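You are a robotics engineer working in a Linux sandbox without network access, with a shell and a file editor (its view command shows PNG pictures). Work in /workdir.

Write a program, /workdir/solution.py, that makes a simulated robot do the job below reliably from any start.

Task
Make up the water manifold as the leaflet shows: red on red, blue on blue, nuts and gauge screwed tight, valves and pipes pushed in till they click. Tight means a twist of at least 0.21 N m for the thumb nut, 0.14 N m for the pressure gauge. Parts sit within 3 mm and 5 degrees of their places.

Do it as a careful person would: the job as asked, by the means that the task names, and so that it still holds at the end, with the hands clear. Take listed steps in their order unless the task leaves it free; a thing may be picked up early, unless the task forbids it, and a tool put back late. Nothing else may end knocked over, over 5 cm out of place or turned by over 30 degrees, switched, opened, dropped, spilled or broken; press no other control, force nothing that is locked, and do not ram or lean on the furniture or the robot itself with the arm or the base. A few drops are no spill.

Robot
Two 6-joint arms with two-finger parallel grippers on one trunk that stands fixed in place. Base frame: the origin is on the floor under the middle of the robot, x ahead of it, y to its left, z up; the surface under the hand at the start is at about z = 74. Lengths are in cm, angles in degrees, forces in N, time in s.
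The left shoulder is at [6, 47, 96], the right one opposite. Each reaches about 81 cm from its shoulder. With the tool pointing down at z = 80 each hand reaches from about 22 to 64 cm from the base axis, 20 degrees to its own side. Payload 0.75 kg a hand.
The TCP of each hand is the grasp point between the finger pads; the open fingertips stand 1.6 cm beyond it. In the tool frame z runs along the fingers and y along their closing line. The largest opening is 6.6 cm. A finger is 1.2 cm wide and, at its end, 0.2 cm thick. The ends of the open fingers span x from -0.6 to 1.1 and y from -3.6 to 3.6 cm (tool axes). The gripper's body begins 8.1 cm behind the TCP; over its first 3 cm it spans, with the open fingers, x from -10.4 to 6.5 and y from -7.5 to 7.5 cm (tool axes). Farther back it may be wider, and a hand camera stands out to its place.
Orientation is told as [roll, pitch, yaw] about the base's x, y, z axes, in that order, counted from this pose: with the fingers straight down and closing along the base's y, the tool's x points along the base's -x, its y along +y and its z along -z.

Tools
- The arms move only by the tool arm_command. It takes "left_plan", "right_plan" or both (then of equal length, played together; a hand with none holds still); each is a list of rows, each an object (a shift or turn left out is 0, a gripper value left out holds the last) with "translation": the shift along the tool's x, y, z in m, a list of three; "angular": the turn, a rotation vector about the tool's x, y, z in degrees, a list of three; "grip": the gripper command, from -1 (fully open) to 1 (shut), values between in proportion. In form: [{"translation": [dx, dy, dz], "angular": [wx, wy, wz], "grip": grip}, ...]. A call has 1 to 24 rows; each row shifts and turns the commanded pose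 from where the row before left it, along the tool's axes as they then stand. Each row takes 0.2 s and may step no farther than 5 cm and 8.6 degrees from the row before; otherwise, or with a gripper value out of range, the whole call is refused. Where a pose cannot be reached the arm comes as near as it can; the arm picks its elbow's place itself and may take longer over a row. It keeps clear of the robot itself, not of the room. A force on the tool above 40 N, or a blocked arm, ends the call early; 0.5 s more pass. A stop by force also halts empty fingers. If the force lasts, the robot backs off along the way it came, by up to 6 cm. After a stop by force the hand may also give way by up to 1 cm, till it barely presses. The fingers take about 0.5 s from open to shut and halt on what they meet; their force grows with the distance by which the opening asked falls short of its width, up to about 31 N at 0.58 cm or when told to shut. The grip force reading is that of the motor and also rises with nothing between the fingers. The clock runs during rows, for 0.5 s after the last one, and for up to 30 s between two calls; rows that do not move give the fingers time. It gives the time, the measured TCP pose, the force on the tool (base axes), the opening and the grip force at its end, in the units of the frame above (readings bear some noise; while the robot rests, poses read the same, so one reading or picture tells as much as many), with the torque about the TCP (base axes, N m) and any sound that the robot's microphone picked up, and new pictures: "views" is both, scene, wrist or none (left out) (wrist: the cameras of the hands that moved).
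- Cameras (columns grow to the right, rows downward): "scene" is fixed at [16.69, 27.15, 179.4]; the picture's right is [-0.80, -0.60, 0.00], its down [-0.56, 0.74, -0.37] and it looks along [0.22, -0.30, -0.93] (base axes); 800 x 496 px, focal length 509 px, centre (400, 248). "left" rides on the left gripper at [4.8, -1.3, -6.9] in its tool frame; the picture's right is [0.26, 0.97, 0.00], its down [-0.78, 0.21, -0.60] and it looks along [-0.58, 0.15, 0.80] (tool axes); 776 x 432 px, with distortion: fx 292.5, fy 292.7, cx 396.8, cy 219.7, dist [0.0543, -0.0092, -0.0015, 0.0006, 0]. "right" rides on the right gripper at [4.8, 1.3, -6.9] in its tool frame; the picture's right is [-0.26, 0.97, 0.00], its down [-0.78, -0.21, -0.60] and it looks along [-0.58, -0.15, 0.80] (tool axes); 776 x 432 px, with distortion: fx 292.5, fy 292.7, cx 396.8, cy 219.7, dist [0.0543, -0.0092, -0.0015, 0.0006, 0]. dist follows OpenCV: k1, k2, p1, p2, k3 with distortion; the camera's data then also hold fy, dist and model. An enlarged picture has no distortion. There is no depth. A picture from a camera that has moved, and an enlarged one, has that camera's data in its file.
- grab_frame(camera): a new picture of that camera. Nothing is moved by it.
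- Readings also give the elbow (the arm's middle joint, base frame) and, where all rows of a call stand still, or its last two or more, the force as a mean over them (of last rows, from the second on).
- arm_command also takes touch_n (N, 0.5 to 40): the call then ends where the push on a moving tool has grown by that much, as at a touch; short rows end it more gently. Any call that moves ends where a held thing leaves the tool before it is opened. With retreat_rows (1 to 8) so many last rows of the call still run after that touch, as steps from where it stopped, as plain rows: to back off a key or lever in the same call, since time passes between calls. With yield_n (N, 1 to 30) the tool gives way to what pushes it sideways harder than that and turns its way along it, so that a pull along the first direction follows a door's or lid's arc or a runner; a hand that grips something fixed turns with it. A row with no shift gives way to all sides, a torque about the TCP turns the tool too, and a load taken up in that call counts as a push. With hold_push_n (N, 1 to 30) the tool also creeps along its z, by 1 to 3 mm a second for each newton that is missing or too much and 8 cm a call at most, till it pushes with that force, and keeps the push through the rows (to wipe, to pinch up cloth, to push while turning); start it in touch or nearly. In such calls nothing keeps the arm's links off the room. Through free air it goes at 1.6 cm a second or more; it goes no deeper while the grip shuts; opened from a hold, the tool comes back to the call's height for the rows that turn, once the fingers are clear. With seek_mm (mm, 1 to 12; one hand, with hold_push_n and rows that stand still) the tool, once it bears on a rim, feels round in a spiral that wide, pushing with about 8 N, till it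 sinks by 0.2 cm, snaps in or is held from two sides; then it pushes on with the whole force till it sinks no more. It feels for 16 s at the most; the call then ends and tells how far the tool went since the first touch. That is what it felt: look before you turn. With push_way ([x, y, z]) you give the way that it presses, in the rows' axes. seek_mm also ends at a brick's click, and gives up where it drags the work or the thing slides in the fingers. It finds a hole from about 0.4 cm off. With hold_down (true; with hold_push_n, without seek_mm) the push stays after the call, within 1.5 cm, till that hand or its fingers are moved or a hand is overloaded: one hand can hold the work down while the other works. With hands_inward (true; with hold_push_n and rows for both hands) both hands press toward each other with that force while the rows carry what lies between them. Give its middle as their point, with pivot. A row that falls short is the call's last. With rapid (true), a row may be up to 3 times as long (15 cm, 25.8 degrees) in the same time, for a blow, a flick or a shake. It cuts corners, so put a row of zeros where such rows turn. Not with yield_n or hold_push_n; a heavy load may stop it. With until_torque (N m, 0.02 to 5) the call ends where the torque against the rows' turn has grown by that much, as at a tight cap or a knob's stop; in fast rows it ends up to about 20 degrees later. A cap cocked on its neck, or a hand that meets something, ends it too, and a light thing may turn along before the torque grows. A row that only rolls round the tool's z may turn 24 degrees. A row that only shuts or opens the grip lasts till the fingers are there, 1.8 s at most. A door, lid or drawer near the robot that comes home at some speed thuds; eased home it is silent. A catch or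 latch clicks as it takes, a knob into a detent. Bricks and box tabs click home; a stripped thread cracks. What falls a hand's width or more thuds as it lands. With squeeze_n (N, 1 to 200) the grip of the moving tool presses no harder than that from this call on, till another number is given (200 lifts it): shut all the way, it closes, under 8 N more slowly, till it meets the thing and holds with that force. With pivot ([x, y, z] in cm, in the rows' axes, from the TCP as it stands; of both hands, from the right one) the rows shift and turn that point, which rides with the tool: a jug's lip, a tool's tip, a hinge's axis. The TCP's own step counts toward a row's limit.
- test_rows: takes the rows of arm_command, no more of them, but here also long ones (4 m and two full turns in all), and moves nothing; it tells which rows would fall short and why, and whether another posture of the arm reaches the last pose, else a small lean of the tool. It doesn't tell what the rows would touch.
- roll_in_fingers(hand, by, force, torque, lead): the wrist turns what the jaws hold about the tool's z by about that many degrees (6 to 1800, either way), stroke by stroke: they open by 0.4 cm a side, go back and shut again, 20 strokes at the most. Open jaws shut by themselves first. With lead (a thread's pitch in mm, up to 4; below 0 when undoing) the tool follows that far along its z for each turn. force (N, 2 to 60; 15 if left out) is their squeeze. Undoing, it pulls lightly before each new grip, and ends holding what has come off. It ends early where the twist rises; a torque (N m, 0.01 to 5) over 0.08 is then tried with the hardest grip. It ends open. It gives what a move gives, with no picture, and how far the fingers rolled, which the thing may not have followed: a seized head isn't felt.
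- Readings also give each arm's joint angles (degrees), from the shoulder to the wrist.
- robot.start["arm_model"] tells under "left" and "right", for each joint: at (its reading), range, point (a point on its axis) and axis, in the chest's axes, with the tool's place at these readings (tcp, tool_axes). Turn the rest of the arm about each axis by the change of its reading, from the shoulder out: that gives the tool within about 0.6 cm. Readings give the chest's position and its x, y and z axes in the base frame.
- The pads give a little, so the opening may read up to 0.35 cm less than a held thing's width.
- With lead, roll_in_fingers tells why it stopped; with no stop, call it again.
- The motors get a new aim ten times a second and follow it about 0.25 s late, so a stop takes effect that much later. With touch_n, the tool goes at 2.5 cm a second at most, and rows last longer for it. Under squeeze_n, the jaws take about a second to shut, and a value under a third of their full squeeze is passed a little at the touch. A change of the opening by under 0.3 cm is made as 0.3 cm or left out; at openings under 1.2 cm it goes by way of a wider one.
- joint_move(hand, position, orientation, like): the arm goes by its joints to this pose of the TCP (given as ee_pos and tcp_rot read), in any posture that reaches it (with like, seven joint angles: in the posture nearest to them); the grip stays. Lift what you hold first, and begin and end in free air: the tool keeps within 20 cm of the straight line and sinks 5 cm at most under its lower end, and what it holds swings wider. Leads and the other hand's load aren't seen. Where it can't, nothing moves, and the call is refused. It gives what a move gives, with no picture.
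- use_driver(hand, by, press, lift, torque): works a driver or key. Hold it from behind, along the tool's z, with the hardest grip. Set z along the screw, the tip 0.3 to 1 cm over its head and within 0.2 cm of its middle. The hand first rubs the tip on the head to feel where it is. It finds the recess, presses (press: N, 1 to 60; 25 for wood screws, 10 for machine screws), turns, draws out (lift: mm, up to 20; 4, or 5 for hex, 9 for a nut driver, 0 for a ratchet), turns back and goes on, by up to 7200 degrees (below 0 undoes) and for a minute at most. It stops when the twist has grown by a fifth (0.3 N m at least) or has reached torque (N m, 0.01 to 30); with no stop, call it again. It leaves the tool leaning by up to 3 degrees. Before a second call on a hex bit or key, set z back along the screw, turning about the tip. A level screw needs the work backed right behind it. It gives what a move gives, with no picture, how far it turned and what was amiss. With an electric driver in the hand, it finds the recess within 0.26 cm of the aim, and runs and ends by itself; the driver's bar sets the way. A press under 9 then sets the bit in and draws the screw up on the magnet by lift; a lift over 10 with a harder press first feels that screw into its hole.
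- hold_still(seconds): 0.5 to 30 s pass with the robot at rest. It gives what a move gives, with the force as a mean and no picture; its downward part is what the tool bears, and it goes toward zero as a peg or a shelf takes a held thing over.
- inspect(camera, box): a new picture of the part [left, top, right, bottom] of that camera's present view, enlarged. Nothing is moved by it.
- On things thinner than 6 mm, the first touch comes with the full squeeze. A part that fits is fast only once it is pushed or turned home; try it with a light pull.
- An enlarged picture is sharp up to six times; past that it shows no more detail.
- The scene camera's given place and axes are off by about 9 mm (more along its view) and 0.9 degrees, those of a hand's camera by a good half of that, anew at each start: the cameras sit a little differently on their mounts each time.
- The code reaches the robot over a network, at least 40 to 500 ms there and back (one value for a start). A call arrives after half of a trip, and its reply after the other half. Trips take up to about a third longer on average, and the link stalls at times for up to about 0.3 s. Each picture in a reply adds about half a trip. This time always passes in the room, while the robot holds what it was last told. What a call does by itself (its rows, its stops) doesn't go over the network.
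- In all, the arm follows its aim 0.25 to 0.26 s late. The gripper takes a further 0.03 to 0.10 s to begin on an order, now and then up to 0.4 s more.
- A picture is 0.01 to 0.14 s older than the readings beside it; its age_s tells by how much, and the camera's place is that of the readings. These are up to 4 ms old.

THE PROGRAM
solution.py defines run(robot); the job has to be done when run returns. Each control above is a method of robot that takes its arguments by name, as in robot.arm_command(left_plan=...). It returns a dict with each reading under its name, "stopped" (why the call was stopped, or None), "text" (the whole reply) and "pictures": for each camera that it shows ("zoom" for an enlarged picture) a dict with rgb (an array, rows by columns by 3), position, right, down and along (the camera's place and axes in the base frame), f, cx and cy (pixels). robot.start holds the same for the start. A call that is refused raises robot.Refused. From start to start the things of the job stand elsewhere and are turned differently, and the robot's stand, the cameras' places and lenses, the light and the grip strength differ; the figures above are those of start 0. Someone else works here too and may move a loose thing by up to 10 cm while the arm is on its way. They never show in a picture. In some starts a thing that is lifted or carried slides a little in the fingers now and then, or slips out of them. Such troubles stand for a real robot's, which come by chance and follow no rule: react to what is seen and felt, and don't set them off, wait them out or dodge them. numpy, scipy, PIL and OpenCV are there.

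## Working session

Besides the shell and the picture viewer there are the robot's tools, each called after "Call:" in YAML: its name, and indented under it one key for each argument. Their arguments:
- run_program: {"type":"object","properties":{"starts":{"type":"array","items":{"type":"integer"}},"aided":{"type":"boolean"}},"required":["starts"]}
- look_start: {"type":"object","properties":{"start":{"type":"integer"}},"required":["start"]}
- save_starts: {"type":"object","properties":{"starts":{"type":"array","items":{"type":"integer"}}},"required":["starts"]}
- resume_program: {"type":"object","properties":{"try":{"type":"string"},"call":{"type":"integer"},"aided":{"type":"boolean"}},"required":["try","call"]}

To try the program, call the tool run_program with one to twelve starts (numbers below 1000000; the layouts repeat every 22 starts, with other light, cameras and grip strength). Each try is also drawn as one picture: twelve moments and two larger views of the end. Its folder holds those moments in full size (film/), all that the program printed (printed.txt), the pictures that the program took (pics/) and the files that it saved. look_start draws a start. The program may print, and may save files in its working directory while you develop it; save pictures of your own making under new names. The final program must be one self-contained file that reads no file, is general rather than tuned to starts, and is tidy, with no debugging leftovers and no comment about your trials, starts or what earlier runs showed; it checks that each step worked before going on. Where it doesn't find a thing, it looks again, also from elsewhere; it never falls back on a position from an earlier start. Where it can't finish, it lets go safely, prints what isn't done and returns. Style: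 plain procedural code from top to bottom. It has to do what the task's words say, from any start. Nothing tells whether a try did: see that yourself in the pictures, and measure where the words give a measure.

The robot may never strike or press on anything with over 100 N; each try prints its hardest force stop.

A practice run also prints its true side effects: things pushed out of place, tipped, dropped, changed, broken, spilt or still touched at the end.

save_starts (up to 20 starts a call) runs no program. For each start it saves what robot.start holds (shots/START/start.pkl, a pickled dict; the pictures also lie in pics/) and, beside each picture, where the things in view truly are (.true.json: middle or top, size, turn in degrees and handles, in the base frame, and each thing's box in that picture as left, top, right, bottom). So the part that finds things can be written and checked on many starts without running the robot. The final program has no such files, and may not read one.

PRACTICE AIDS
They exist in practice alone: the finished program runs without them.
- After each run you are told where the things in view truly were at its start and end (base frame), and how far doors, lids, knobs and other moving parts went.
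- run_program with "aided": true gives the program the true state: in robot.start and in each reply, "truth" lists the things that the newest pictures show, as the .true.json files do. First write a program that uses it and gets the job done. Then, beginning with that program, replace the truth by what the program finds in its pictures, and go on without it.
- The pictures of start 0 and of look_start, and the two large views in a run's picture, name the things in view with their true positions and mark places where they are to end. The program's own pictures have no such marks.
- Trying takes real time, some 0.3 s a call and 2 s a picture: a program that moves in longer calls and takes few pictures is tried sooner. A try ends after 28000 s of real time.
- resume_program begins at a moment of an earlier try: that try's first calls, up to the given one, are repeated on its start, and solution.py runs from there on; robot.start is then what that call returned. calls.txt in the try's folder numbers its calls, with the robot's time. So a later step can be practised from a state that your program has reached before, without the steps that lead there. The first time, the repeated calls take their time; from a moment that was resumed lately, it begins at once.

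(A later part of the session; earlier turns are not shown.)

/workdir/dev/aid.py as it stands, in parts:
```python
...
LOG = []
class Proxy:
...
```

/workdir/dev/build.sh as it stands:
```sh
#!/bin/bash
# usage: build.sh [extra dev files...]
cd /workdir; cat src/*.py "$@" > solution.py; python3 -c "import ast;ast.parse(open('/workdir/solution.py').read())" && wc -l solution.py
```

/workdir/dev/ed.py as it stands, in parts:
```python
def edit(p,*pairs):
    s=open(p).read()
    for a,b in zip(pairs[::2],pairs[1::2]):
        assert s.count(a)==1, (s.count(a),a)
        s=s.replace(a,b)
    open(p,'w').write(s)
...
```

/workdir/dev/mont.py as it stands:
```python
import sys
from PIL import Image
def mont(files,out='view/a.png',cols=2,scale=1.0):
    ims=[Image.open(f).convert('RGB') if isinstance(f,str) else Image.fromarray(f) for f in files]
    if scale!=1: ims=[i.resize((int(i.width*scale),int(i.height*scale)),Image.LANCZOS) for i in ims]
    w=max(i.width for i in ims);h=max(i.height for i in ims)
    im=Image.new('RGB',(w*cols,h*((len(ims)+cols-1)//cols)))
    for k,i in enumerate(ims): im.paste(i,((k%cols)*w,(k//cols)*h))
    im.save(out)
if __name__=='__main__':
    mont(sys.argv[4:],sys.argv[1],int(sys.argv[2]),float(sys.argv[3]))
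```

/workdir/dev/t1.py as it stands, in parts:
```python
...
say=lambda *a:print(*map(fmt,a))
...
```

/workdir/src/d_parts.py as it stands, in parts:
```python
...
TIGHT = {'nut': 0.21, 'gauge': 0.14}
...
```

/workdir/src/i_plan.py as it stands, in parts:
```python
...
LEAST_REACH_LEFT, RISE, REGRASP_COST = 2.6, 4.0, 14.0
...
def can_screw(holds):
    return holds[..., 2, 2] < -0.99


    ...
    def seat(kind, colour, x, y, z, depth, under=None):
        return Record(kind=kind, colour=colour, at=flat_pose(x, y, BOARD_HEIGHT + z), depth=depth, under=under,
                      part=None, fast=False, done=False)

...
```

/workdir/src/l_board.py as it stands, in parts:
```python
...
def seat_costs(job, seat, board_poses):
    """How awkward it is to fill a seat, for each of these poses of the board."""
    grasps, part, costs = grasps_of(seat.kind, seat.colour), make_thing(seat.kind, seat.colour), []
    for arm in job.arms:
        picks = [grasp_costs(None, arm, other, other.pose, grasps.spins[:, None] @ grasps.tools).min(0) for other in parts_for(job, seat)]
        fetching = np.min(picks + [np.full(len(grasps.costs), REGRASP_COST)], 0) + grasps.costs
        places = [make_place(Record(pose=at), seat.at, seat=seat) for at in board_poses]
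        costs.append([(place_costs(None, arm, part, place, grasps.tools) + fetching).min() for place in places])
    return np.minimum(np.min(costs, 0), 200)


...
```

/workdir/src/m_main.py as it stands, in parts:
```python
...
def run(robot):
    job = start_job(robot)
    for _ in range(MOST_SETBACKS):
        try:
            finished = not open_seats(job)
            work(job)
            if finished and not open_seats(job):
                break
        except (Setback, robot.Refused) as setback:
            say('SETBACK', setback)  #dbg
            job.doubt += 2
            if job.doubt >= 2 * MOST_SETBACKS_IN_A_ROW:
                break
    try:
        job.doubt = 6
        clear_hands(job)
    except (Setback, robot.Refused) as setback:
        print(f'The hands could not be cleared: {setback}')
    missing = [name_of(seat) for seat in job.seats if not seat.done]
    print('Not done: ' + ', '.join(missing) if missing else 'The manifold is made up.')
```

```bash
cd /workdir && cat src/k_find.py; cat dev/lib2.py dev/ed.py dev/vm.sh
```

```text
# ---------------------------------------------------------------- finding things

ZOOM = 3
TELLING = np.where(np.isin(sorted(LOOKS), (RED, BLUE)), 2.0, 1.0)
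# The ways in which each kind can rest: how far it is tipped over, and how far it is rolled about its own z.
RESTS = {'valve': [(0, 0), (180, 0), (90, 70), (90, 125), (90, 180), (90, 235), (90, 290)],
         'pipe': [(0, 0), (180, 0), (90, 0)], 'nut': [(0, 0), (180, 0), (90, 0)],
         'gauge': [(0, 0), (180, 0), (50, 0), (90, 0)], 'bar': [(0, 0), (90, 90)], 'header': [(0, 0), (90, 0), (-90, 0)]}


def grid_over(x, y, z):
    return np.stack(np.meshgrid(x, y, z, indexing='ij'), -1).reshape(-1, 3)


def balanced(view, fingers=()):
    """The view with its colours corrected so that the table's wood has its usual colour."""
    pixels = project(view, grid_over(np.arange(32, 68), np.arange(-55, 60), TABLE))
    wood = np.median(look_up(view.rgb, pixels[None, in_view(view, pixels)])[0], 0)
    view.features, view.fingers = colour_features(view.rgb * (LOOKS[WOOD][0] / wood).astype(np.float32)), list(fingers)
    return view


def scene_view(robot):
    """A sharp view from the scene camera, put together from enlarged pictures with their exposures matched."""
    plain = robot.grab_frame(camera='scene')['pictures']['scene']
    size = np.array(plain['rgb'].shape[1::-1])
    whole = dict(plain, dist=None, rgb=cv2.resize(plain['rgb'], size * ZOOM), **{key: ZOOM * plain[key] for key in ('f', 'cx', 'cy')})
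    for tile in product(range(ZOOM), repeat=2):
        (left, top), (right, bottom) = (np.multiply(tile, size // ZOOM - 1) + [(0, 0), size // ZOOM + 3]).tolist()
        part = robot.inspect(camera='scene', box=[left, top, right, bottom])['pictures']['zoom']
        gain = np.median(plain['rgb'][top:bottom, left:right] / (cv2.resize(part['rgb'], (right - left, bottom - top)) + 0.5), (0, 1))
        scale = whole['f'] / part['f']
        shift = [whole[key] - 0.5 - scale * (part[key] - 0.5) for key in ('cx', 'cy')]
        cv2.warpAffine(np.clip(part['rgb'] * gain, 0, 255).astype(np.uint8), np.c_[scale * np.eye(2), shift], size * ZOOM,
                       whole['rgb'], borderMode=cv2.BORDER_TRANSPARENT)
    return balanced(make_view(whole))


def patch_of(view, others, middle, half, cell):
    """A level square of the view, cell by cell: how much better each material fits there than the things known."""
    offsets = np.arange(-round(half / cell), round(half / cell) + 1) * cell
    points, eye = middle + grid_over(offsets, offsets, 0), view.pose[:3, 3]
    pixels, rays = project(view, points), unit(points - eye)
    distance, expected, _ = cast(others, eye, rays)
    features = look_up(view.features, pixels.reshape(len(offsets), -1, 2)).reshape(-1, 1, 3)
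    density = np.exp(-0.5 * (((features - COLOUR) / SPREAD) ** 2).sum(-1)) / SPREAD.prod(1)
    likeness = density / (density + 0.08 * density.max(1, keepdims=True) + 0.3)
    explained = likeness[np.arange(len(rays)), expected]
    shown = in_view(view, pixels) & (expected != PAPER) & (expected != HAND)
    gains = (likeness - np.maximum(explained, 0.4)[:, None]) / 0.6 * shown[:, None] * TELLING
    return Record(eye=eye, rays=rays, side=len(offsets), gains=gains.astype(np.float32), distance=distance,
                  expected=expected, shown=shown)


def extent_of(view, group):
    """The middle of some things, half the side of the level square that they cover in the view, and a fitting cell size."""
    corners, eye = np.concatenate([box_corners(thing) for thing in group]), view.pose[:3, 3]
    middle = corners.mean(0)
    cast_down = eye + (corners - eye) * (middle - eye)[2] / np.minimum((corners - eye)[:, 2:], -1)
    half = norm(cast_down - middle, axis=1).max()
    return middle, half, np.clip(half / 24, 0.2, 1.2)


def evidence(view, group, others):
    """How much of the view is better explained with these things than without, and how much of it they cover (cm2)."""
    middle, half, cell = extent_of(view, group)
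    patch = patch_of(view, others, middle, half, cell)
    distance, material, _ = cast(group, patch.eye, patch.rays)
    seen = np.flatnonzero((distance < patch.distance + 0.05) & (material != patch.expected) & patch.shown)
    return patch.gains[seen, material[seen]].sum() * cell ** 2, len(seen) * cell ** 2


def moved_copies(group, at):
    """Copies of things, moved together so that the first has this pose."""
    return [make_thing(thing.kind, thing.colour, at @ inverse(group[0].pose) @ thing.pose) for thing in group]


def rest_poses(thing, spot):
    """The poses in which a thing can lie or stand at a spot, in all directions."""
    skin, poses = skin_of(thing.kind, thing.colour), []
    for tip, roll in RESTS.get(thing.kind, [(0, 0)]):
        same_all_round = tip % 180 == 0 and thing.kind in ('pipe', 'nut', 'gauge')
        yaws = range(0, 360, 360 if same_all_round else 15 if thing.kind in TIGHT or thing.kind in SUNK else 6)
        for yaw in range(-30, 31, 5) if thing.kind == 'leaflet' else yaws:
            rotation = turn(Z * yaw) @ turn(X * tip) @ turn(Z * roll)
            points = skin @ rotation.T
            poses.append(pose(spot - np.r_[points.mean(0)[:2], points[:, 2].min()], rotation))
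    return poses


def sweep(view, group, others, spot, reach):
    """Tries a group of things in every rest pose at every place near a spot; gives the best scores with their poses."""
    rests = [moved_copies(group, at) for at in rest_poses(group[0], spot)]
    middle = extent_of(view, rests[0])[0]
    half = max(extent[1] + norm(extent[0] - middle) for extent in (extent_of(view, rest) for rest in rests))
    cell = np.clip(half / 24, 0.25, 1.2)
    margin = round(reach / cell)
    patch = patch_of(view, others, middle, half + (margin + 2) * cell, cell)
    side, found = patch.side - 2 * margin, []
    floor = np.where(patch.expected == WOOD, -0.5, -0.1)[:, None]
    gains = np.ascontiguousarray(np.maximum(patch.gains, floor).T.reshape(-1, patch.side, patch.side), np.float32)
    rays = patch.rays.reshape(patch.side, -1, 3)[margin:-margin, margin:-margin].reshape(-1, 3)
    for rest in rests:
        distance, material, _ = (values.reshape(side, side) for values in cast(rest, patch.eye, rays))
        inside = np.isfinite(distance).astype(np.float32)
        masks = {index: (material == index).astype(np.float32) for index in set(material.flat) - {WOOD, ANY}}
        ring = cv2.dilate(inside, np.ones((7, 7))) - cv2.dilate(inside, np.ones((3, 3)))
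        alike = sum(np.maximum(gains[index], 0) * mask.sum() for index, mask in masks.items())
        scores = sum(cv2.matchTemplate(gains[index], mask, cv2.TM_CCORR) for index, mask in masks.items())
        scores -= cv2.matchTemplate(alike, ring / ring.sum(), cv2.TM_CCORR)
        for _ in range(2):
            x, y = np.unravel_index(scores.argmax(), scores.shape)
            found.append((scores[x, y] * cell ** 2, shifted(rest[0].pose, np.array([x - margin, y - margin, 0]) * cell)))
            scores[max(x - 10, 0):x + 11, max(y - 10, 0):y + 11] = -np.inf
    return found


def best_apart(found, most):
    """The best scored poses, no two of them alike."""
    chosen = []
    for score, at in sorted(found, key=lambda pair: -pair[0]):
        if score > 0.5 and len(chosen) < most and all(max(np.divide(gap(at, other), (2.5, 40))) > 1 for other in chosen):
            chosen.append(at)
    return chosen


def rest_on(room, thing, eye, tilts=(0,)):
    """Slides a thing along the line of sight till it lies on what is under it, at the tilt that brings it lowest."""
    skin, options = skin_of(thing.kind, thing.colour), []
    middle, rises = apply(thing.pose, skin.mean(0)), np.arange(-14, 14, 0.05)
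    sight, across = (eye - middle) / (eye - middle)[2], np.cross(Z, thing.pose[:3, :3] @ GRIP.get(thing.kind, [Z])[-1])
    for tilt in tilts:
        at = about(pose(middle), np.r_[0, 0, 0, across * tilt]) @ thing.pose
        points = apply(at, skin[::len(skin) // 150 + 1]) + rises[:, None, None] * sight
        rise = rises[(points[..., 2] >= top_at(room, points)).all(1).argmax()]
        options.append((rise + 0.02 * abs(tilt), shifted(at, rise * sight)))
    return min(options, key=lambda option: option[0])[1]


def try_pose(view, room, group, others, at, hole=None):
    """Fits a group of things to the view, starting from a pose in a hole or on the open ground, and scores the result."""
    copies, eye, kind = moved_copies(group, at), view.pose[:3, 3], group[0].kind
    tilt = 8 * (abs(at[2, 2]) < 0.95)
    for scale in (1, 0.4):
        if not hole and kind not in BASES:
            copies = moved_copies(group, rest_on(room, copies[0], eye, range(-36, 37, 4) if tilt and scale == 1 else (0,)))
        spread = np.diag([0.15 if hole else 0.6] * 2 + [0.3 * bool(hole), tilt, tilt, 15 if kind in SUNK else 2.5])
        if tilt:
            spread[3:, 2] = 2 * tilt * copies[0].pose[:3, :3] @ GRIP[kind][2]
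        result = fit(view, copies, [freedom(copies, pose(centre_of(copies[0])), scale * spread)], others, [0])
        copies = moved_copies(group, result.poses[0])
    return Record(thing=group[0], copies=copies, hole=hole, share=result.share)


def holes_for(job, part):
    """The tray holes and the seats into which a lost part may have slid."""
    seats = [seat for seat in open_seats(job) if (seat.kind, seat.colour, seat.part) == (part.kind, part.colour, None)]
    return [place for place in [place_of(job, seat) for seat in seats] + free_holes(job, part) if not is_lost(place.base)]


def place_under(job, part):
    """The hole or seat in which a part stands, or else the open ground."""
    for place in holes_for(job, part):
        offset = (part.pose - pose_of(place))[:3, 3]
        if part.pose[2, 2] > 0.95 and norm(offset[:2]) < 0.7 and offset[2] < place.depth + 0.3:
            return place
    return make_place(base_under(job, centre_of(part)), None)


def trials_for(job, view, room, thing, spots, reach):
    """The likeliest poses of a lost thing in a view."""
    group, known = group_of(job, thing), standing(job) + view.fingers
    holes = holes_for(job, thing)
    scores = [evidence(view, moved_copies(group, pose_of(hole)), known)[0] for hole in holes]
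    trials = [try_pose(view, room, group, known, pose_of(hole), hole) for hole, score in zip(holes, scores)
              if score > max(0.5, 0.8 * max(scores))]
    count = sum(other.lost and other.shape is thing.shape for other in job.things)
    for coarse in best_apart([pair for spot in spots for pair in sweep(view, group, known, spot, reach)], 2 * count + 1):
        middle = centre_of(moved_copies(group, coarse)[0])
        for at in best_apart(sweep(view, group, known, np.r_[middle[:2], TABLE], 0.25 * reach), 2):
            trials.append(try_pose(view, room, group, known, at))
    return trials


def convincing(job, view, trial):
    """Whether a trial explains enough of the view, better than the same part in the other colour, and lies on the table."""
    found = trial.copies[0]
    if centre_of(found)[0] < front_line(job) - 6:
        return False
    if found.kind in BASES:
        return trial.gain > 30
    twins = [make_thing(found.kind, colour, found.pose) for colour in SIDE if found.colour not in (None, colour)]
    rivals = [evidence(view, [twin], standing(job) + view.fingers)[0] for twin in twins]
    return trial.share > SEEN and trial.gain > max([0.2 * trial.area, 1.5] + rivals)


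def find(job, view, spots, reach, kinds=RESTS):
    """Looks for the lost things of these kinds within reach of the spots, and keeps the best matches first."""
    room = make_room(standing(job))
    room.tops = cv2.erode(room.tops, np.ones((5, 5)))
    lost = {name_of(thing): thing for thing in job.things if thing.lost and thing.kind in kinds}
    trials = [trial for thing in lost.values() for trial in trials_for(job, view, room, thing, spots, reach)]
    while trials:
        for trial in trials:
            trial.gain, trial.area = evidence(view, trial.copies, standing(job) + view.fingers)
        best = max(trials, key=lambda trial: trial.gain * (trial.share + 0.3 + 0.2 * bool(trial.hole)))
        thing = next(thing for thing in job.things if thing.lost and thing.shape is best.thing.shape)
        debug('trial', name_of(thing), convincing(job, view, best), best.hole and best.hole.base.kind, best.gain, best.area, best.share, best.copies[0].pose[:3, 3], best.copies[0].pose[2, :3])  #dbg
        if convincing(job, view, best):
            move_group(job, thing, best.copies[0].pose @ inverse(thing.pose))
            thing.lost = False
            if thing.kind not in BASES:
                come_to_rest(thing, place_under(job, thing))
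        trials = [trial for trial in without(trials, [best]) if trial.gain > 1.5
                  and any(thing.lost and thing.shape is trial.thing.shape for thing in job.things)]


def front_line(job):
    """The x of the trays' front ends, behind which the table is sure to be."""
    return min([box_corners(tray)[:, 0].min() for tray in of_kind(job, 'tray') if not tray.lost], default=0)


def check_places(job, view):
    """Fits the scene camera and all things to the view together; things that are not in their places are lost."""
    things = standing(job)
    loose = [thing for thing in top_down(job) if not thing.seat]
    freedoms = [freedom(group_of(job, thing), pose(centre_of(thing)), slack_of(thing) * (1, 1, 0, 1, 1, 1) * (4 if thing.kind in BASES else 0.5))
                for thing in loose]
    result = fit(view, things, [freedom(things, view.pose, (0.5, 0.5, 0.9, 0.6, 0.6, 0.6))] + freedoms, most=4000)
    job.camera = view.pose = inverse(result.moves[0]) @ view.pose
    poses = inverse(result.moves[0]) @ result.poses
    for thing in loose:
        if result.shares[index_of(things, thing)] > SEEN or thing.kind in BASES:
            move_group(job, thing, poses[index_of(things, thing)] @ inverse(thing.pose))
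    for thing in top_down(job):
        clamped = thing.seat and (thing.seat.fast or (thing.seat.done and any(seat.fast for seat in job.seats)))
        if thing.kind != 'tray' and not is_lost(thing) and not clamped:
            group = group_of(job, thing)
            gain, area = evidence(view, group, without(standing(job), group))
            debug('check', name_of(thing), gain, area, result.shares[index_of(things, thing)])  #dbg
            if area > 2 and gain < (-0.3 if result.shares[index_of(things, thing)] > 0.3 else 0.3) * area:
                lose(thing)


def survey(job):
    """Finds everything with the scene camera, while the arms are parked."""
    view = scene_view(job.robot)
    view.pose = view.pose if job.camera is None else job.camera
    find(job, view, grid_over(48, (-36, 0, 36), TABLE), 20, ('board', 'tray'))
    if any(tray.lost for tray in of_kind(job, 'tray')):
        raise Setback('the trays are not seen')
    between = np.mean([centre_of(tray) for tray in of_kind(job, 'tray')], 0)
    find(job, view, grid_over(between[0] + 30, between[1], TABLE), 14, ('leaflet',))
    check_places(job, view)
    find(job, view, grid_over(48, (-36, 0, 36), TABLE), 20, ('board',))
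    for _ in range(2):
        find(job, view, grid_over((36, 66), np.arange(-60, 61, 30), TABLE), 16)


def search_with_hands(job, kind):
    """Looks for lost parts of a kind with the hand cameras, from several places, till one is found."""
    lost = [thing for thing in of_kind(job, kind) if thing.lost]
    for arm in job.arms:
        for spot in grid_over(front_line(job) + np.array([6, 28]), arm.side * np.array([0, 22, 44]), TABLE):
            if all(thing.lost for thing in lost):
                travel(job, arm, viewing_pose(arm, spot))
                view = balanced(look(job, arm)[0], fingers_of(arm, tool_pose(arm)))
                find(job, view, spot + grid_over((-9, 0, 9), (-9, 0, 9), 0), 5.5, (kind,))
        park(job, arm)


def make_things():
    """The things of the job, all still to be found. The parts are looked for in their trays first."""
    table, board, leaflet = (make_thing(kind, None, pose(Z * TABLE)) for kind in ('table', 'board', 'leaflet'))
    things = [table, board, leaflet]
    for colour in SIDE:
        tray = make_thing('tray', colour, table.pose)
        things.append(tray)
        for kind, slot, hole in tray_slots(colour):
            things.append(make_thing(kind, colour if kind in ('header', 'valve', 'pipe') else None, tray.pose @ slot))
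            come_to_rest(things[-1], make_place(tray, slot, SUNK[kind] if hole else 0.0))
    for thing in things:
        thing.lost = thing.kind in BASES
    return things


import sys, pickle, json, glob, time, os
os.chdir('/workdir'); sys.path.insert(0,'/workdir/dev')
from PIL import Image
OFFLINE=1
for n in sorted(glob.glob('src/*.py'))+['dev/aid.py']: exec(compile(open(n).read(), n, 'exec'), globals())
from mont import mont
def truth_of(s):
    tr=json.load(open(f'shots/{s}/pics/000_scene.true.json'))
    return tr if isinstance(tr,list) else [v for v in tr.values() if isinstance(v,list)][0]
class SurveyRobot:
    def __init__(s, n):
        s.d = pickle.load(open(glob.glob(f'runs/*_start{n}/survey.pkl')[-1], 'rb'))
        s.start = dict(pickle.load(open(f'shots/{n % 22}/start.pkl', 'rb')), pictures=dict(pickle.load(open(f'shots/{n % 22}/start.pkl', 'rb'))['pictures'], scene=s.d['scene']), truth=s.d['truth'])
    def grab_frame(s, camera): return {'pictures': {'scene': s.d['scene']}}
    def inspect(s, camera, box):
        return {'pictures': {'zoom': min(s.d['tiles'], key=lambda t: abs(t[0][0] - box[0]) + abs(t[0][1] - box[1]))[1]}}
def crop(view, im, points, pad=20):
    p = project(view, np.array(points, float)); a = np.maximum(p.min(0) - pad, 0).astype(int); b = (p.max(0) + pad).astype(int)
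    return im[a[1]:b[1], a[0]:b[0]]
def sheet(ims, cols, w, h, path='view/a.png'):
    out = np.zeros((-(-len(ims) // cols) * h, cols * w, 3), np.uint8)
    for i, im in enumerate(ims):
        k = min(w / im.shape[1], h / im.shape[0]); im = cv2.resize(im, None, fx=k, fy=k, interpolation=cv2.INTER_AREA if k < 1 else cv2.INTER_CUBIC)[:h, :w]
        out[i // cols * h:i // cols * h + im.shape[0], i % cols * w:i % cols * w + im.shape[1]] = im
    cv2.imwrite(path, out[..., ::-1])
def edit(p,*pairs):
    s=open(p).read()
    for a,b in zip(pairs[::2],pairs[1::2]):
        assert s.count(a)==1, (s.count(a),a)
        s=s.replace(a,b)
    open(p,'w').write(s)
def redo(p,start,end,new):
    s=open(p).read(); i=s.index(start); j=s.index(end,i+1) if end else len(s)
    open(p,'w').write(s[:i]+new+s[j:])
#!/bin/bash
# vm.sh run cols scale n1 n2 ...
r=$(ls -d /workdir/runs/$1* | head -1); c=$2; s=$3; shift 3
python3 /workdir/dev/mont.py /workdir/view/a.png $c $s $(for n in "$@"; do f=$(printf "$r/v%04d.jpg" $n); [ -f $f ] || f=$(ls $r/pics/$(printf %03d $n)_*.png | head -1); echo $f; done)
```

```bash
cd /workdir && python3 - <<'E'
import sys; sys.path.insert(0,'dev')
from ed import edit
edit('src/l_board.py',"""        fetching = np.min(picks + [np.full(len(grasps.costs), REGRASP_COST)], 0) + grasps.costs
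""","""        fetching = np.min(picks + [np.full(len(grasps.costs), REGRASP_COST)], 0) + grasps.costs
        fetching[~can_screw(grasps.tools) & (seat.kind in TIGHT)] = np.inf
""")
edit('src/m_main.py',"""            say('SETBACK', setback)  #dbg
""","""            say('SETBACK', setback)  #dbg
            print(f'Trying again: {setback}')
""")
E
cat > dev/wrap.py <<'E'


_run = run
def run(robot):
    p = Proxy(robot)
    try:
        _run(p)
    finally:
        pickle.dump(LOG, open('log.pkl', 'wb'))
        say('cpu', time.process_time())
E
ls /tmp/job*.pkl; python3 dev/t1.py 28 30 26 29; dev/build.sh dev/aid.py dev/wrap.py
```

```text
/tmp/job23.pkl
/tmp/job24.pkl
/tmp/job25.pkl
/tmp/job26.pkl
/tmp/job27.pkl
/tmp/job28.pkl
/tmp/job29.pkl
/tmp/job30.pkl
/tmp/job31.pkl
/tmp/job32.pkl
== 28 [49.23  8.4 ] -163 -> [42.55  8.45] -90 gap [11.19 21.74] front 33.0
rvL28(2,0)>flat rvL5(50,40)>hole rvL47(12,0)>flat rvL6(30,60)>hole BOARDL(20) bhR10(36,36) rhL0(0,0) baR6(10,10) baL2(10,10) nuR16(30,30) regripR7 nuL15(20,20) regripL1 !!! no way to carry the gauge was found 16s
== 30 [42.76  5.87] 89 -> [37.1   3.27] 90 gap [ 5.46 21.18] front 27.6
BOARDL(0) rhL0(10,10) bhR0(10,10) baR2(10,10) baL2(10,10) nuR5(0,0) nuL2(0,0) gaR15(20,20) regripR0 rvL1(20,20) rvL1(10,10) bvR1(10,10) rvL1(1,0) bvR1(20,20) bvR4(30,30) rpL2(20,20) rpL1(10,10) bpR1(10,10) rpL1(0,0) bpR2(20,20) bpR9(60,60) 19s
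== 26 [44.28 18.83] 13 -> [37.53 16.29] 90 gap [17.35 20.07] front 28.0
bvL5(33,40)>hole BOARDL(0) rhL0(0,0) bhR24(0,0)>flat bhR9(31,31) baR4(30,30) baL2(20,20) nuR16(30,30) regripL1 nuL0(0,0) gaR19(40,40) regripL0 rvL1(0,0) rvL1(0,0) rvL1(10,10) bvL1(20,20) bvL7(30,30) bvL3(29,30) rpL1(0,0) rpL1(0,0) rpL1(10,10) bpR4(40,40) bpL17(50,50) bpL3(40,40) 23s
== 29 [46.37 -0.33] -91 -> [36.14 -0.39] -90 gap [ 2.66 22.06] front 26.6
bvR33(8,10)>flat bvR8(51,40)>hole BOARDL(0) bhR1(14,14) rhL0(0,0) baL2(10,10) baR2(10,10) nuL2(0,0) nuR1(0,0) gaR17(40,40) regripL0 bvR3(20,20) bvR1(20,20) bvR1(1,0) rvL1(1,0) rvL1(10,10) rvL3(20,20) bpR2(30,30) bpR1(20,20) bpR1(10,10) rpL1(0,0) rpL2(20,20) rpL5(30,30) 23s
2295 solution.py
```

Call:
run_program:
  starts: [30,29]
  aided: true

```text
start 30: the program ran to its end; ended at 559 s after 356 calls; force stops 0; side effects: none; picture: runs/021_start30/film.png
truly, at the start (base frame, cm): manifold backboard middle [43.2, 6.5, 78.3], turned 90.0 degrees; hot header middle [47.1, 47.5, 79.4], turned 4.0 degrees; clamp bar middle [54.9, 36.6, 77.0], turned 4.0 degrees; cold header middle [47.5, -35.0, 79.4], turned 6.0 degrees; clamp bar middle [53.1, -22.8, 77.0], turned 6.0 degrees; shutoff valve middle [35.0, 29.7, 78.2], turned -86.0 degrees; branch pipe middle [35.1, 36.7, 79.3], turned -86.0 degrees; shutoff valve middle [41.5, 30.1, 78.2], turned -86.0 degrees; branch pipe middle [41.6, 37.1, 79.3], turned -86.0 degrees; shutoff valve middle [48.0, 30.6, 78.2], turned -86.0 degrees; branch pipe middle [48.1, 37.6, 79.3], turned -86.0 degrees; thumb nut middle [61.0, 39.5, 77.2], turned -86.0 degrees; shutoff valve middle [32.4, -19.6, 78.2], turned -84.0 degrees; branch pipe middle [33.7, -26.5, 79.3], turned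 -84.0 degrees; shutoff valve middle [38.8, -18.9, 78.2], turned -84.0 degrees; branch pipe middle [40.2, -25.8, 79.3], turned -84.0 degrees
truly, at the end (base frame, cm): manifold backboard middle [38.7, 4.0, 78.3], turned 95.0 degrees; hot header middle [44.1, 5.1, 79.0], turned 95.0 degrees; clamp bar middle [37.6, 16.8, 80.8], turned -85.0 degrees; cold header middle [33.1, 4.4, 79.0], turned 95.0 degrees; clamp bar middle [39.7, -8.7, 80.8], turned 95.0 degrees; shutoff valve middle [35.0, 29.7, 78.2], turned -86.0 degrees; branch pipe middle [35.1, 36.7, 79.3], turned -86.0 degrees; shutoff valve middle [41.5, 30.1, 78.2], turned -86.0 degrees; branch pipe middle [41.6, 37.1, 79.3], turned -86.0 degrees; shutoff valve middle [48.0, 30.6, 78.2], turned -86.0 degrees; branch pipe middle [48.1, 37.6, 79.3], turned -86.0 degrees; thumb nut middle [39.7, -8.7, 82.2], turned -115.0 degrees; shutoff valve middle [32.4, -19.6, 78.2], turned -84.0 degrees; branch pipe middle [33.7, -26.5, 79.3], turned -84.0 degrees; shutoff valve middle [38.8, -18.9, 78.2], turned -84.0 degrees; branch pipe middle [40.2, -25.8, 79.3], turned -84.0 degrees
 header left 0.56 [46.57 46.86 76.4 ] lean 14.11
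#84 149s put red header False [-0.01 -0.    0.01 -0.16  0.15 -0.14]
#84 149s route blue header right 0.87 [ 45.81 -35.78  76.4 ] lean 10.00
#112 204s put blue header False [0.   0.05 0.08 0.29 0.29 0.06]
#112 204s route bar right 2.18 [ 52.28 -23.54  76.4 ] lean 10.00
#133 239s put bar False [ 0.03 -0.11  0.07 -0.39 -0.17  0.04]
#133 239s route bar left 2.12 [54.82 35.76 76.4 ] lean 10.00
#159 290s put bar False [-0.06 -0.02 -0.05  0.39  0.05 -0.  ]
#159 290s route nut right 14.94 [ 58.71 -25.38  76.4 ] lean 10.00
#168 314s SETBACK no way to carry the nut was found
Trying again: no way to carry the nut was found
#183 328s survey; lost []
#183 328s SETBACK no way to carry the nut was found
Trying again: no way to carry the nut was found
#193 328s survey; lost []
#193 328s route nut left 19.95 [61.05 38.62 76.4 ] lean 40.00
#217 379s rested nut [-0.04  0.02  0.54 -0.05 -0.28 -0.08]
#217 379s route nut right 3.78 [39.49 -8.97 81.84] lean 0.29
#255 488s arm_command stopped: stopped in row 13 (right hand): the torque grew by the amount asked; the commanded pose is now the measured one heard: None
#271 506s put nut True [ 0.14 -0.33  0.04 -0.01 -0.05 -0.59]
#271 506s SETBACK no way to carry the nut was found
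Trying again: no way to carry the nut was found
#286 521s survey; lost []
#286 521s SETBACK no way to carry the nut was found
Trying again: no way to carry the nut was found
#296 521s survey; lost []
#296 521s SETBACK no way to carry the nut was found
Trying again: no way to carry the nut was found
#306 521s survey; lost []
#306 521s SETBACK no way to carry the nut was found
Trying again: no way to carry the nut was found
#316 521s survey; lost []
#316 521s SETBACK no way to carry the nut was found
Trying again: no way to carry the nut was found
#326 521s survey; lost []
#326 521s SETBACK no way to carry the nut was found
Trying again: no way to carry the nut was found
#336 521s survey; lost []
#336 521s SETBACK no way to carry the nut was found
Trying again: no way to carry the nut was found
#346 521s survey; lost []
#346 521s SETBACK no way to carry the nut was found
Trying again: no way to carry the nut was found
#356 521s survey; lost []
#356 521s SETBACK no way to carry the nut was found
Trying again: no way to carry the nut was found
Not done: nut, gauge, red valve, red valve, red valve, blue valve, blue valve, blue valve, red pipe, red pipe, red pipe, blue pipe, blue pipe, blue pipe
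#356 521s cpu 81.84

start 29: the program ran to its end; ended at 1048 s after 484 calls; force stops 0; side effects: none; picture: runs/021_start29/film.png
truly, at the start (base frame, cm): manifold backboard middle [47.7, -1.4, 78.3], turned -91.0 degrees; hot header middle [47.7, 43.8, 79.4], turned 5.0 degrees; clamp bar middle [55.6, 33.0, 77.0], turned 5.0 degrees; cold header middle [45.1, -40.6, 79.4], turned 0.0 degrees; clamp bar middle [52.0, -29.0, 77.0], turned 0.0 degrees; shutoff valve middle [35.9, 25.8, 78.2], turned -85.0 degrees; branch pipe middle [35.9, 32.8, 79.3], turned -85.0 degrees; shutoff valve middle [42.3, 26.3, 78.2], turned -85.0 degrees; branch pipe middle [42.4, 33.4, 79.3], turned -85.0 degrees; shutoff valve middle [48.8, 26.9, 78.2], turned -85.0 degrees; branch pipe middle [48.8, 33.9, 79.3], turned -85.0 degrees; thumb nut middle [61.7, 36.0, 77.2], turned -85.0 degrees; shutoff valve middle [31.7, -23.7, 78.2], turned -90.0 degrees; branch pipe middle [32.3, -30.7, 79.3], turned -90.0 degrees; shutoff valve middle [38.2, -23.6, 78.2], turned -90.0 degrees; branch pipe middle [38.8, -30.6, 79.3], turned -90.0 degrees
truly, at the end (base frame, cm): manifold backboard middle [39.1, -2.7, 78.3], turned -83.0 degrees; hot header middle [33.8, -4.1, 79.0], turned -83.0 degrees; clamp bar middle [37.6, 9.9, 80.8], turned 97.0 degrees; cold header middle [44.7, -2.7, 79.0], turned -83.0 degrees; clamp bar middle [40.6, -15.4, 80.8], turned -83.0 degrees; shutoff valve middle [35.9, 25.8, 78.2], turned -85.0 degrees; branch pipe middle [35.9, 32.8, 79.3], turned -85.0 degrees; shutoff valve middle [42.3, 26.3, 78.2], turned -85.0 degrees; branch pipe middle [42.4, 33.4, 79.3], turned -85.0 degrees; shutoff valve middle [48.8,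 26.9, 78.2], turned -85.0 degrees; branch pipe middle [48.8, 33.9, 79.3], turned -85.0 degrees; thumb nut middle [61.0, 36.4, 77.2], turned -77.0 degrees; shutoff valve middle [31.7, -23.7, 78.2], turned -90.0 degrees; branch pipe middle [32.3, -30.7, 79.3], turned -90.0 degrees; shutoff valve middle [38.2, -23.6, 78.2], turned -90.0 degrees; branch pipe middle [38.8, -30.6, 79.3], turned -90.0 degrees
ght 1.74 [ 50.64 -27.97  76.4 ] lean 20.00
#225 527s put bar False [ 0.03 -0.    0.05 -0.47 -0.17  0.02]
#225 527s route bar left 2.12 [54.74 34.04 76.4 ] lean 10.00
#253 583s put bar False [ 0.03  0.09  0.14 -0.55  0.21  0.24]
#253 583s route nut right 0.56 [ 56.82 -30.44  76.4 ] lean 0.00
#283 648s arm_command stopped: stopped in row 12 (right hand): the held thing left the tool; the commanded pose is now the measured one heard: None
#284 649s arm_command stopped: stopped in row 3 (right hand): the torque grew by the amount asked; the commanded pose is now the measured one heard: None
#288 655s SETBACK the nut is not where it was
Trying again: the nut is not where it was
#303 670s survey; lost ['blue valve']
#303 670s route nut right 1.74 [ 39.85 -14.35  81.64] lean 0.00
#337 799s arm_command stopped: stopped in row 12 (right hand): the torque grew by the amount asked; the commanded pose is now the measured one heard: None
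#378 850s put nut True [-0.19 -0.14 -0.07 -0.11  0.09 -0.47]
#378 850s route nut left 3.33 [60.75 36.97 76.4 ] lean 0.00
#393 882s route nut left 20.31 [59.96 37.38 76.15] lean 50.00
#399 898s SETBACK no way to carry the nut was found
Trying again: no way to carry the nut was found
#414 912s survey; lost ['blue valve']
#414 912s SETBACK no way to carry the nut was found
Trying again: no way to carry the nut was found
#424 912s survey; lost ['blue valve']
#424 912s SETBACK no way to carry the nut was found
Trying again: no way to carry the nut was found
#434 912s survey; lost ['blue valve']
#434 912s SETBACK no way to carry the nut was found
Trying again: no way to carry the nut was found
#444 912s survey; lost ['blue valve']
#444 912s SETBACK no way to carry the nut was found
Trying again: no way to carry the nut was found
#454 912s survey; lost ['blue valve']
#454 912s SETBACK no way to carry the nut was found
Trying again: no way to carry the nut was found
#464 912s survey; lost ['blue valve']
#464 912s SETBACK no way to carry the nut was found
Trying again: no way to carry the nut was found
#474 912s survey; lost ['blue valve']
#474 912s SETBACK no way to carry the nut was found
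Trying again: no way to carry the nut was found
#484 912s survey; lost ['blue valve']
#484 912s SETBACK no way to carry the nut was found
Trying again: no way to carry the nut was found
Not done: nut, gauge, red valve, red valve, red valve, blue valve, blue valve, blue valve, red pipe, red pipe, red pipe, blue pipe, blue pipe, blue pipe
#484 912s cpu 301.39
```

```bash
cd /workdir && ls runs | tail -3 && head -12 runs/021_start30/printed.txt && head -30 runs/021_start29/printed.txt && sed -n '/route nut right 14/,/SETBACK/p' runs/021_start30/debug.txt | cut -c1-170 | head -30
```

```text
020_start32
021_start29
021_start30
#12 6s survey; lost []
#32 66s board [42.77  5.88] 88.80 to [37.12  3.29] 90.00
#32 66s board grasp left [12.8  5.5  3.9] 0.28 5 4
#54 103s route red header left 0.56 [46.57 46.86 76.4 ] lean 14.11
#84 149s put red header False [-0.01 -0.    0.01 -0.16  0.15 -0.14]
#84 149s route blue header right 0.87 [ 45.81 -35.78  76.4 ] lean 10.00
#112 204s put blue header False [0.   0.05 0.08 0.29 0.29 0.06]
#112 204s route bar right 2.18 [ 52.28 -23.54  76.4 ] lean 10.00
#133 239s put bar False [ 0.03 -0.11  0.07 -0.39 -0.17  0.04]
#133 239s route bar left 2.12 [54.82 35.76 76.4 ] lean 10.00
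#159 290s put bar False [-0.06 -0.02 -0.05  0.39  0.05 -0.  ]
#159 290s route nut right 14.94 [ 58.71 -25.38  76.4 ] lean 10.00
#12 6s survey; lost []
#32 79s board [46.37 -0.32] -91.15 to [36.14  2.67] -90.00
#32 79s route blue valve right 33.17 [ 33.84 -14.59  75.12] lean 7.96
#45 107s SETBACK the blue valve sits badly in the hand
Trying again: the blue valve sits badly in the hand
#47 110s SETBACK the blue valve sits badly in the hand
Trying again: the blue valve sits badly in the hand
#49 113s SETBACK the blue valve sits badly in the hand
Trying again: the blue valve sits badly in the hand
#51 116s SETBACK the blue valve sits badly in the hand
Trying again: the blue valve sits badly in the hand
#53 119s SETBACK the blue valve sits badly in the hand
Trying again: the blue valve sits badly in the hand
#55 122s arm_command stopped: None heard: thud
#68 131s survey; lost ['blue valve']
#96 297s board [46.47 -0.26] -91.27 to [36.14 -0.32] -90.00
#96 297s board grasp left [-12.8  -5.5   3.9] 1.81 8 7
#118 335s board grasp left [-12.8    5.58   3.92] 0.78 3 2
#135 362s route red header left 1.01 [46.27 44.98 76.4 ] lean 10.00
#170 422s put red header False [-0.05  0.03  0.14 -0.11  0.38  0.04]
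#170 422s route blue header right 0.59 [ 42.92 -39.52  76.4 ] lean 14.11
#201 482s put blue header False [-0.05  0.07  0.06 -0.1   0.53  0.07]
#201 482s route bar right 1.74 [ 50.64 -27.97  76.4 ] lean 20.00
#225 527s put bar False [ 0.03 -0.    0.05 -0.47 -0.17  0.02]
#225 527s route bar left 2.12 [54.74 34.04 76.4 ] lean 10.00
#253 583s put bar False [ 0.03  0.09  0.14 -0.55  0.21  0.24]
#253 583s route nut right 0.56 [ 56.82 -30.44  76.4 ] lean 0.00
#283 648s arm_command stopped: stopped in row 12 (right hand): the held thing left the tool; the commanded pose is now the measured one heard: None
#284 649s arm_command stopped: stopped in row 3 (right hand): the torque grew by the amount asked; the commanded pose is now the measured one heard: None
#288 655s SETBACK the nut is not where it was
#159 290s == route nut right 14.94 [ 58.71 -25.38  76.4 ] lean 10.00
#165 311s look 261 0.95 [-0.03  0.04 -0.11 -0.11  0.17  0.03]
#165 311s   focus nut 84 0.95 [ 0.05 -0.09 -0.22  0.   -0.   -0.04]
#166 313s   settle 0.45 [-0.14 -0.18 -0.92 -0.78  0.76  0.2 ]
#167 314s   settle 0.07 [-0.02  0.01  0.16 -0.13 -0.01  0.07]
#168 314s look 302 0.95 [-0.05  0.05 -0.1  -0.17  0.19  0.01]
#168 314s   focus nut 84 0.96 [-0.05  0.   -0.13  0.    0.   -0.05]
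#168 314s == SETBACK no way to carry the nut was found
```

View /workdir/runs/021_start30/film.png

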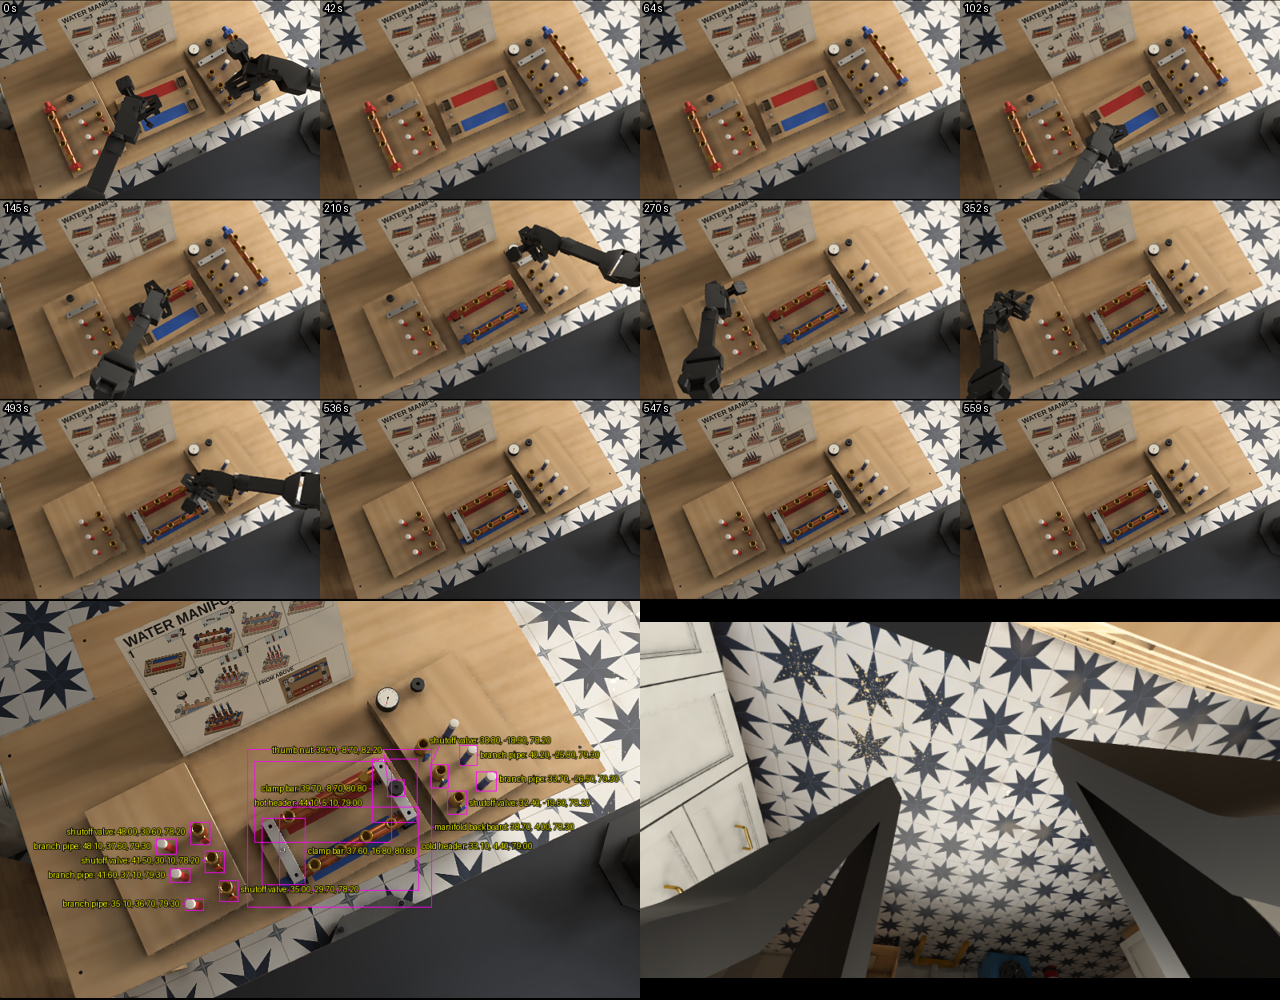

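```bash
cd /workdir && sed -n '/route blue valve right 33/,/survey; lost/p' runs/021_start29/debug.txt | cut -c1-150 | grep -v "check\|trial" | head -50; dev/vm.sh 021_start29 2 0.8 37 41 45 47; ls runs/021_start29/v00[345]*.jpg | tr '\n' ' ' | sed 's/runs.021_start29.//g'
```

```text
#32 79s == route blue valve right 33.17 [ 33.84 -14.59  75.12] lean 7.96
#36 94s look 736 0.82 [-0.05 -0.06 -0.16 -0.41 -0.21 -0.15]
#36 94s   focus valve 272 0.81 [ 0.08  0.12  0.31 -3.15 -1.79  0.35]
#37 96s   settle 0.13 [ 0.12 -0.04 -0.09  0.28 -0.08 -0.06]
#39 99s look 683 0.79 [ 0.01  0.01 -0.05 -0.09 -0.12 -0.09]
#39 99s   focus valve 345 0.75 [-0.01  0.02  0.01  5.2  -0.08  0.01]
#40 100s   settle 0.36 [-0.05 -0.28 -0.47 -0.96  0.28 -0.15]
#41 102s   settle 0.17 [ 0.01 -0.14 -0.24 -0.35  0.2  -0.15]
#42 103s   settle 0.10 [-0.04 -0.04 -0.2  -0.25  0.2  -0.04]
#43 104s gripped 3.75 [-0.13  0.01 -0.17 -0.05  0.42  0.16]
#45 107s look 277 0.89 [-0.04  0.01  0.02  0.01 -0.03  0.07]
#45 107s held 409 0.77 [ 0.06  0.05 -0.04 -1.91  0.5   0.11]
#45 107s == SETBACK the blue valve sits badly in the hand
#47 110s == SETBACK the blue valve sits badly in the hand
#49 113s == SETBACK the blue valve sits badly in the hand
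#51 116s == SETBACK the blue valve sits badly in the hand
#53 119s == SETBACK the blue valve sits badly in the hand
#55 122s == arm_command stopped: None heard: thud
#68 131s == survey; lost ['blue valve']
v0030.jpg v0036.jpg v0039.jpg v0045.jpg ls: cannot access '/workdir/runs/021_start29/pics/037_*.png': No such file or directory
ls: cannot access '/workdir/runs/021_start29/pics/041_*.png': No such file or directory
ls: cannot access '/workdir/runs/021_start29/pics/047_*.png': No such file or directory
```

```bash
cd /workdir && python3 dev/mont.py view/a.png 2 0.8 runs/021_start29/v0036.jpg runs/021_start29/v0039.jpg runs/021_start29/v0045.jpg runs/021_start30/v0168.jpg
```

```text
(no output)
```

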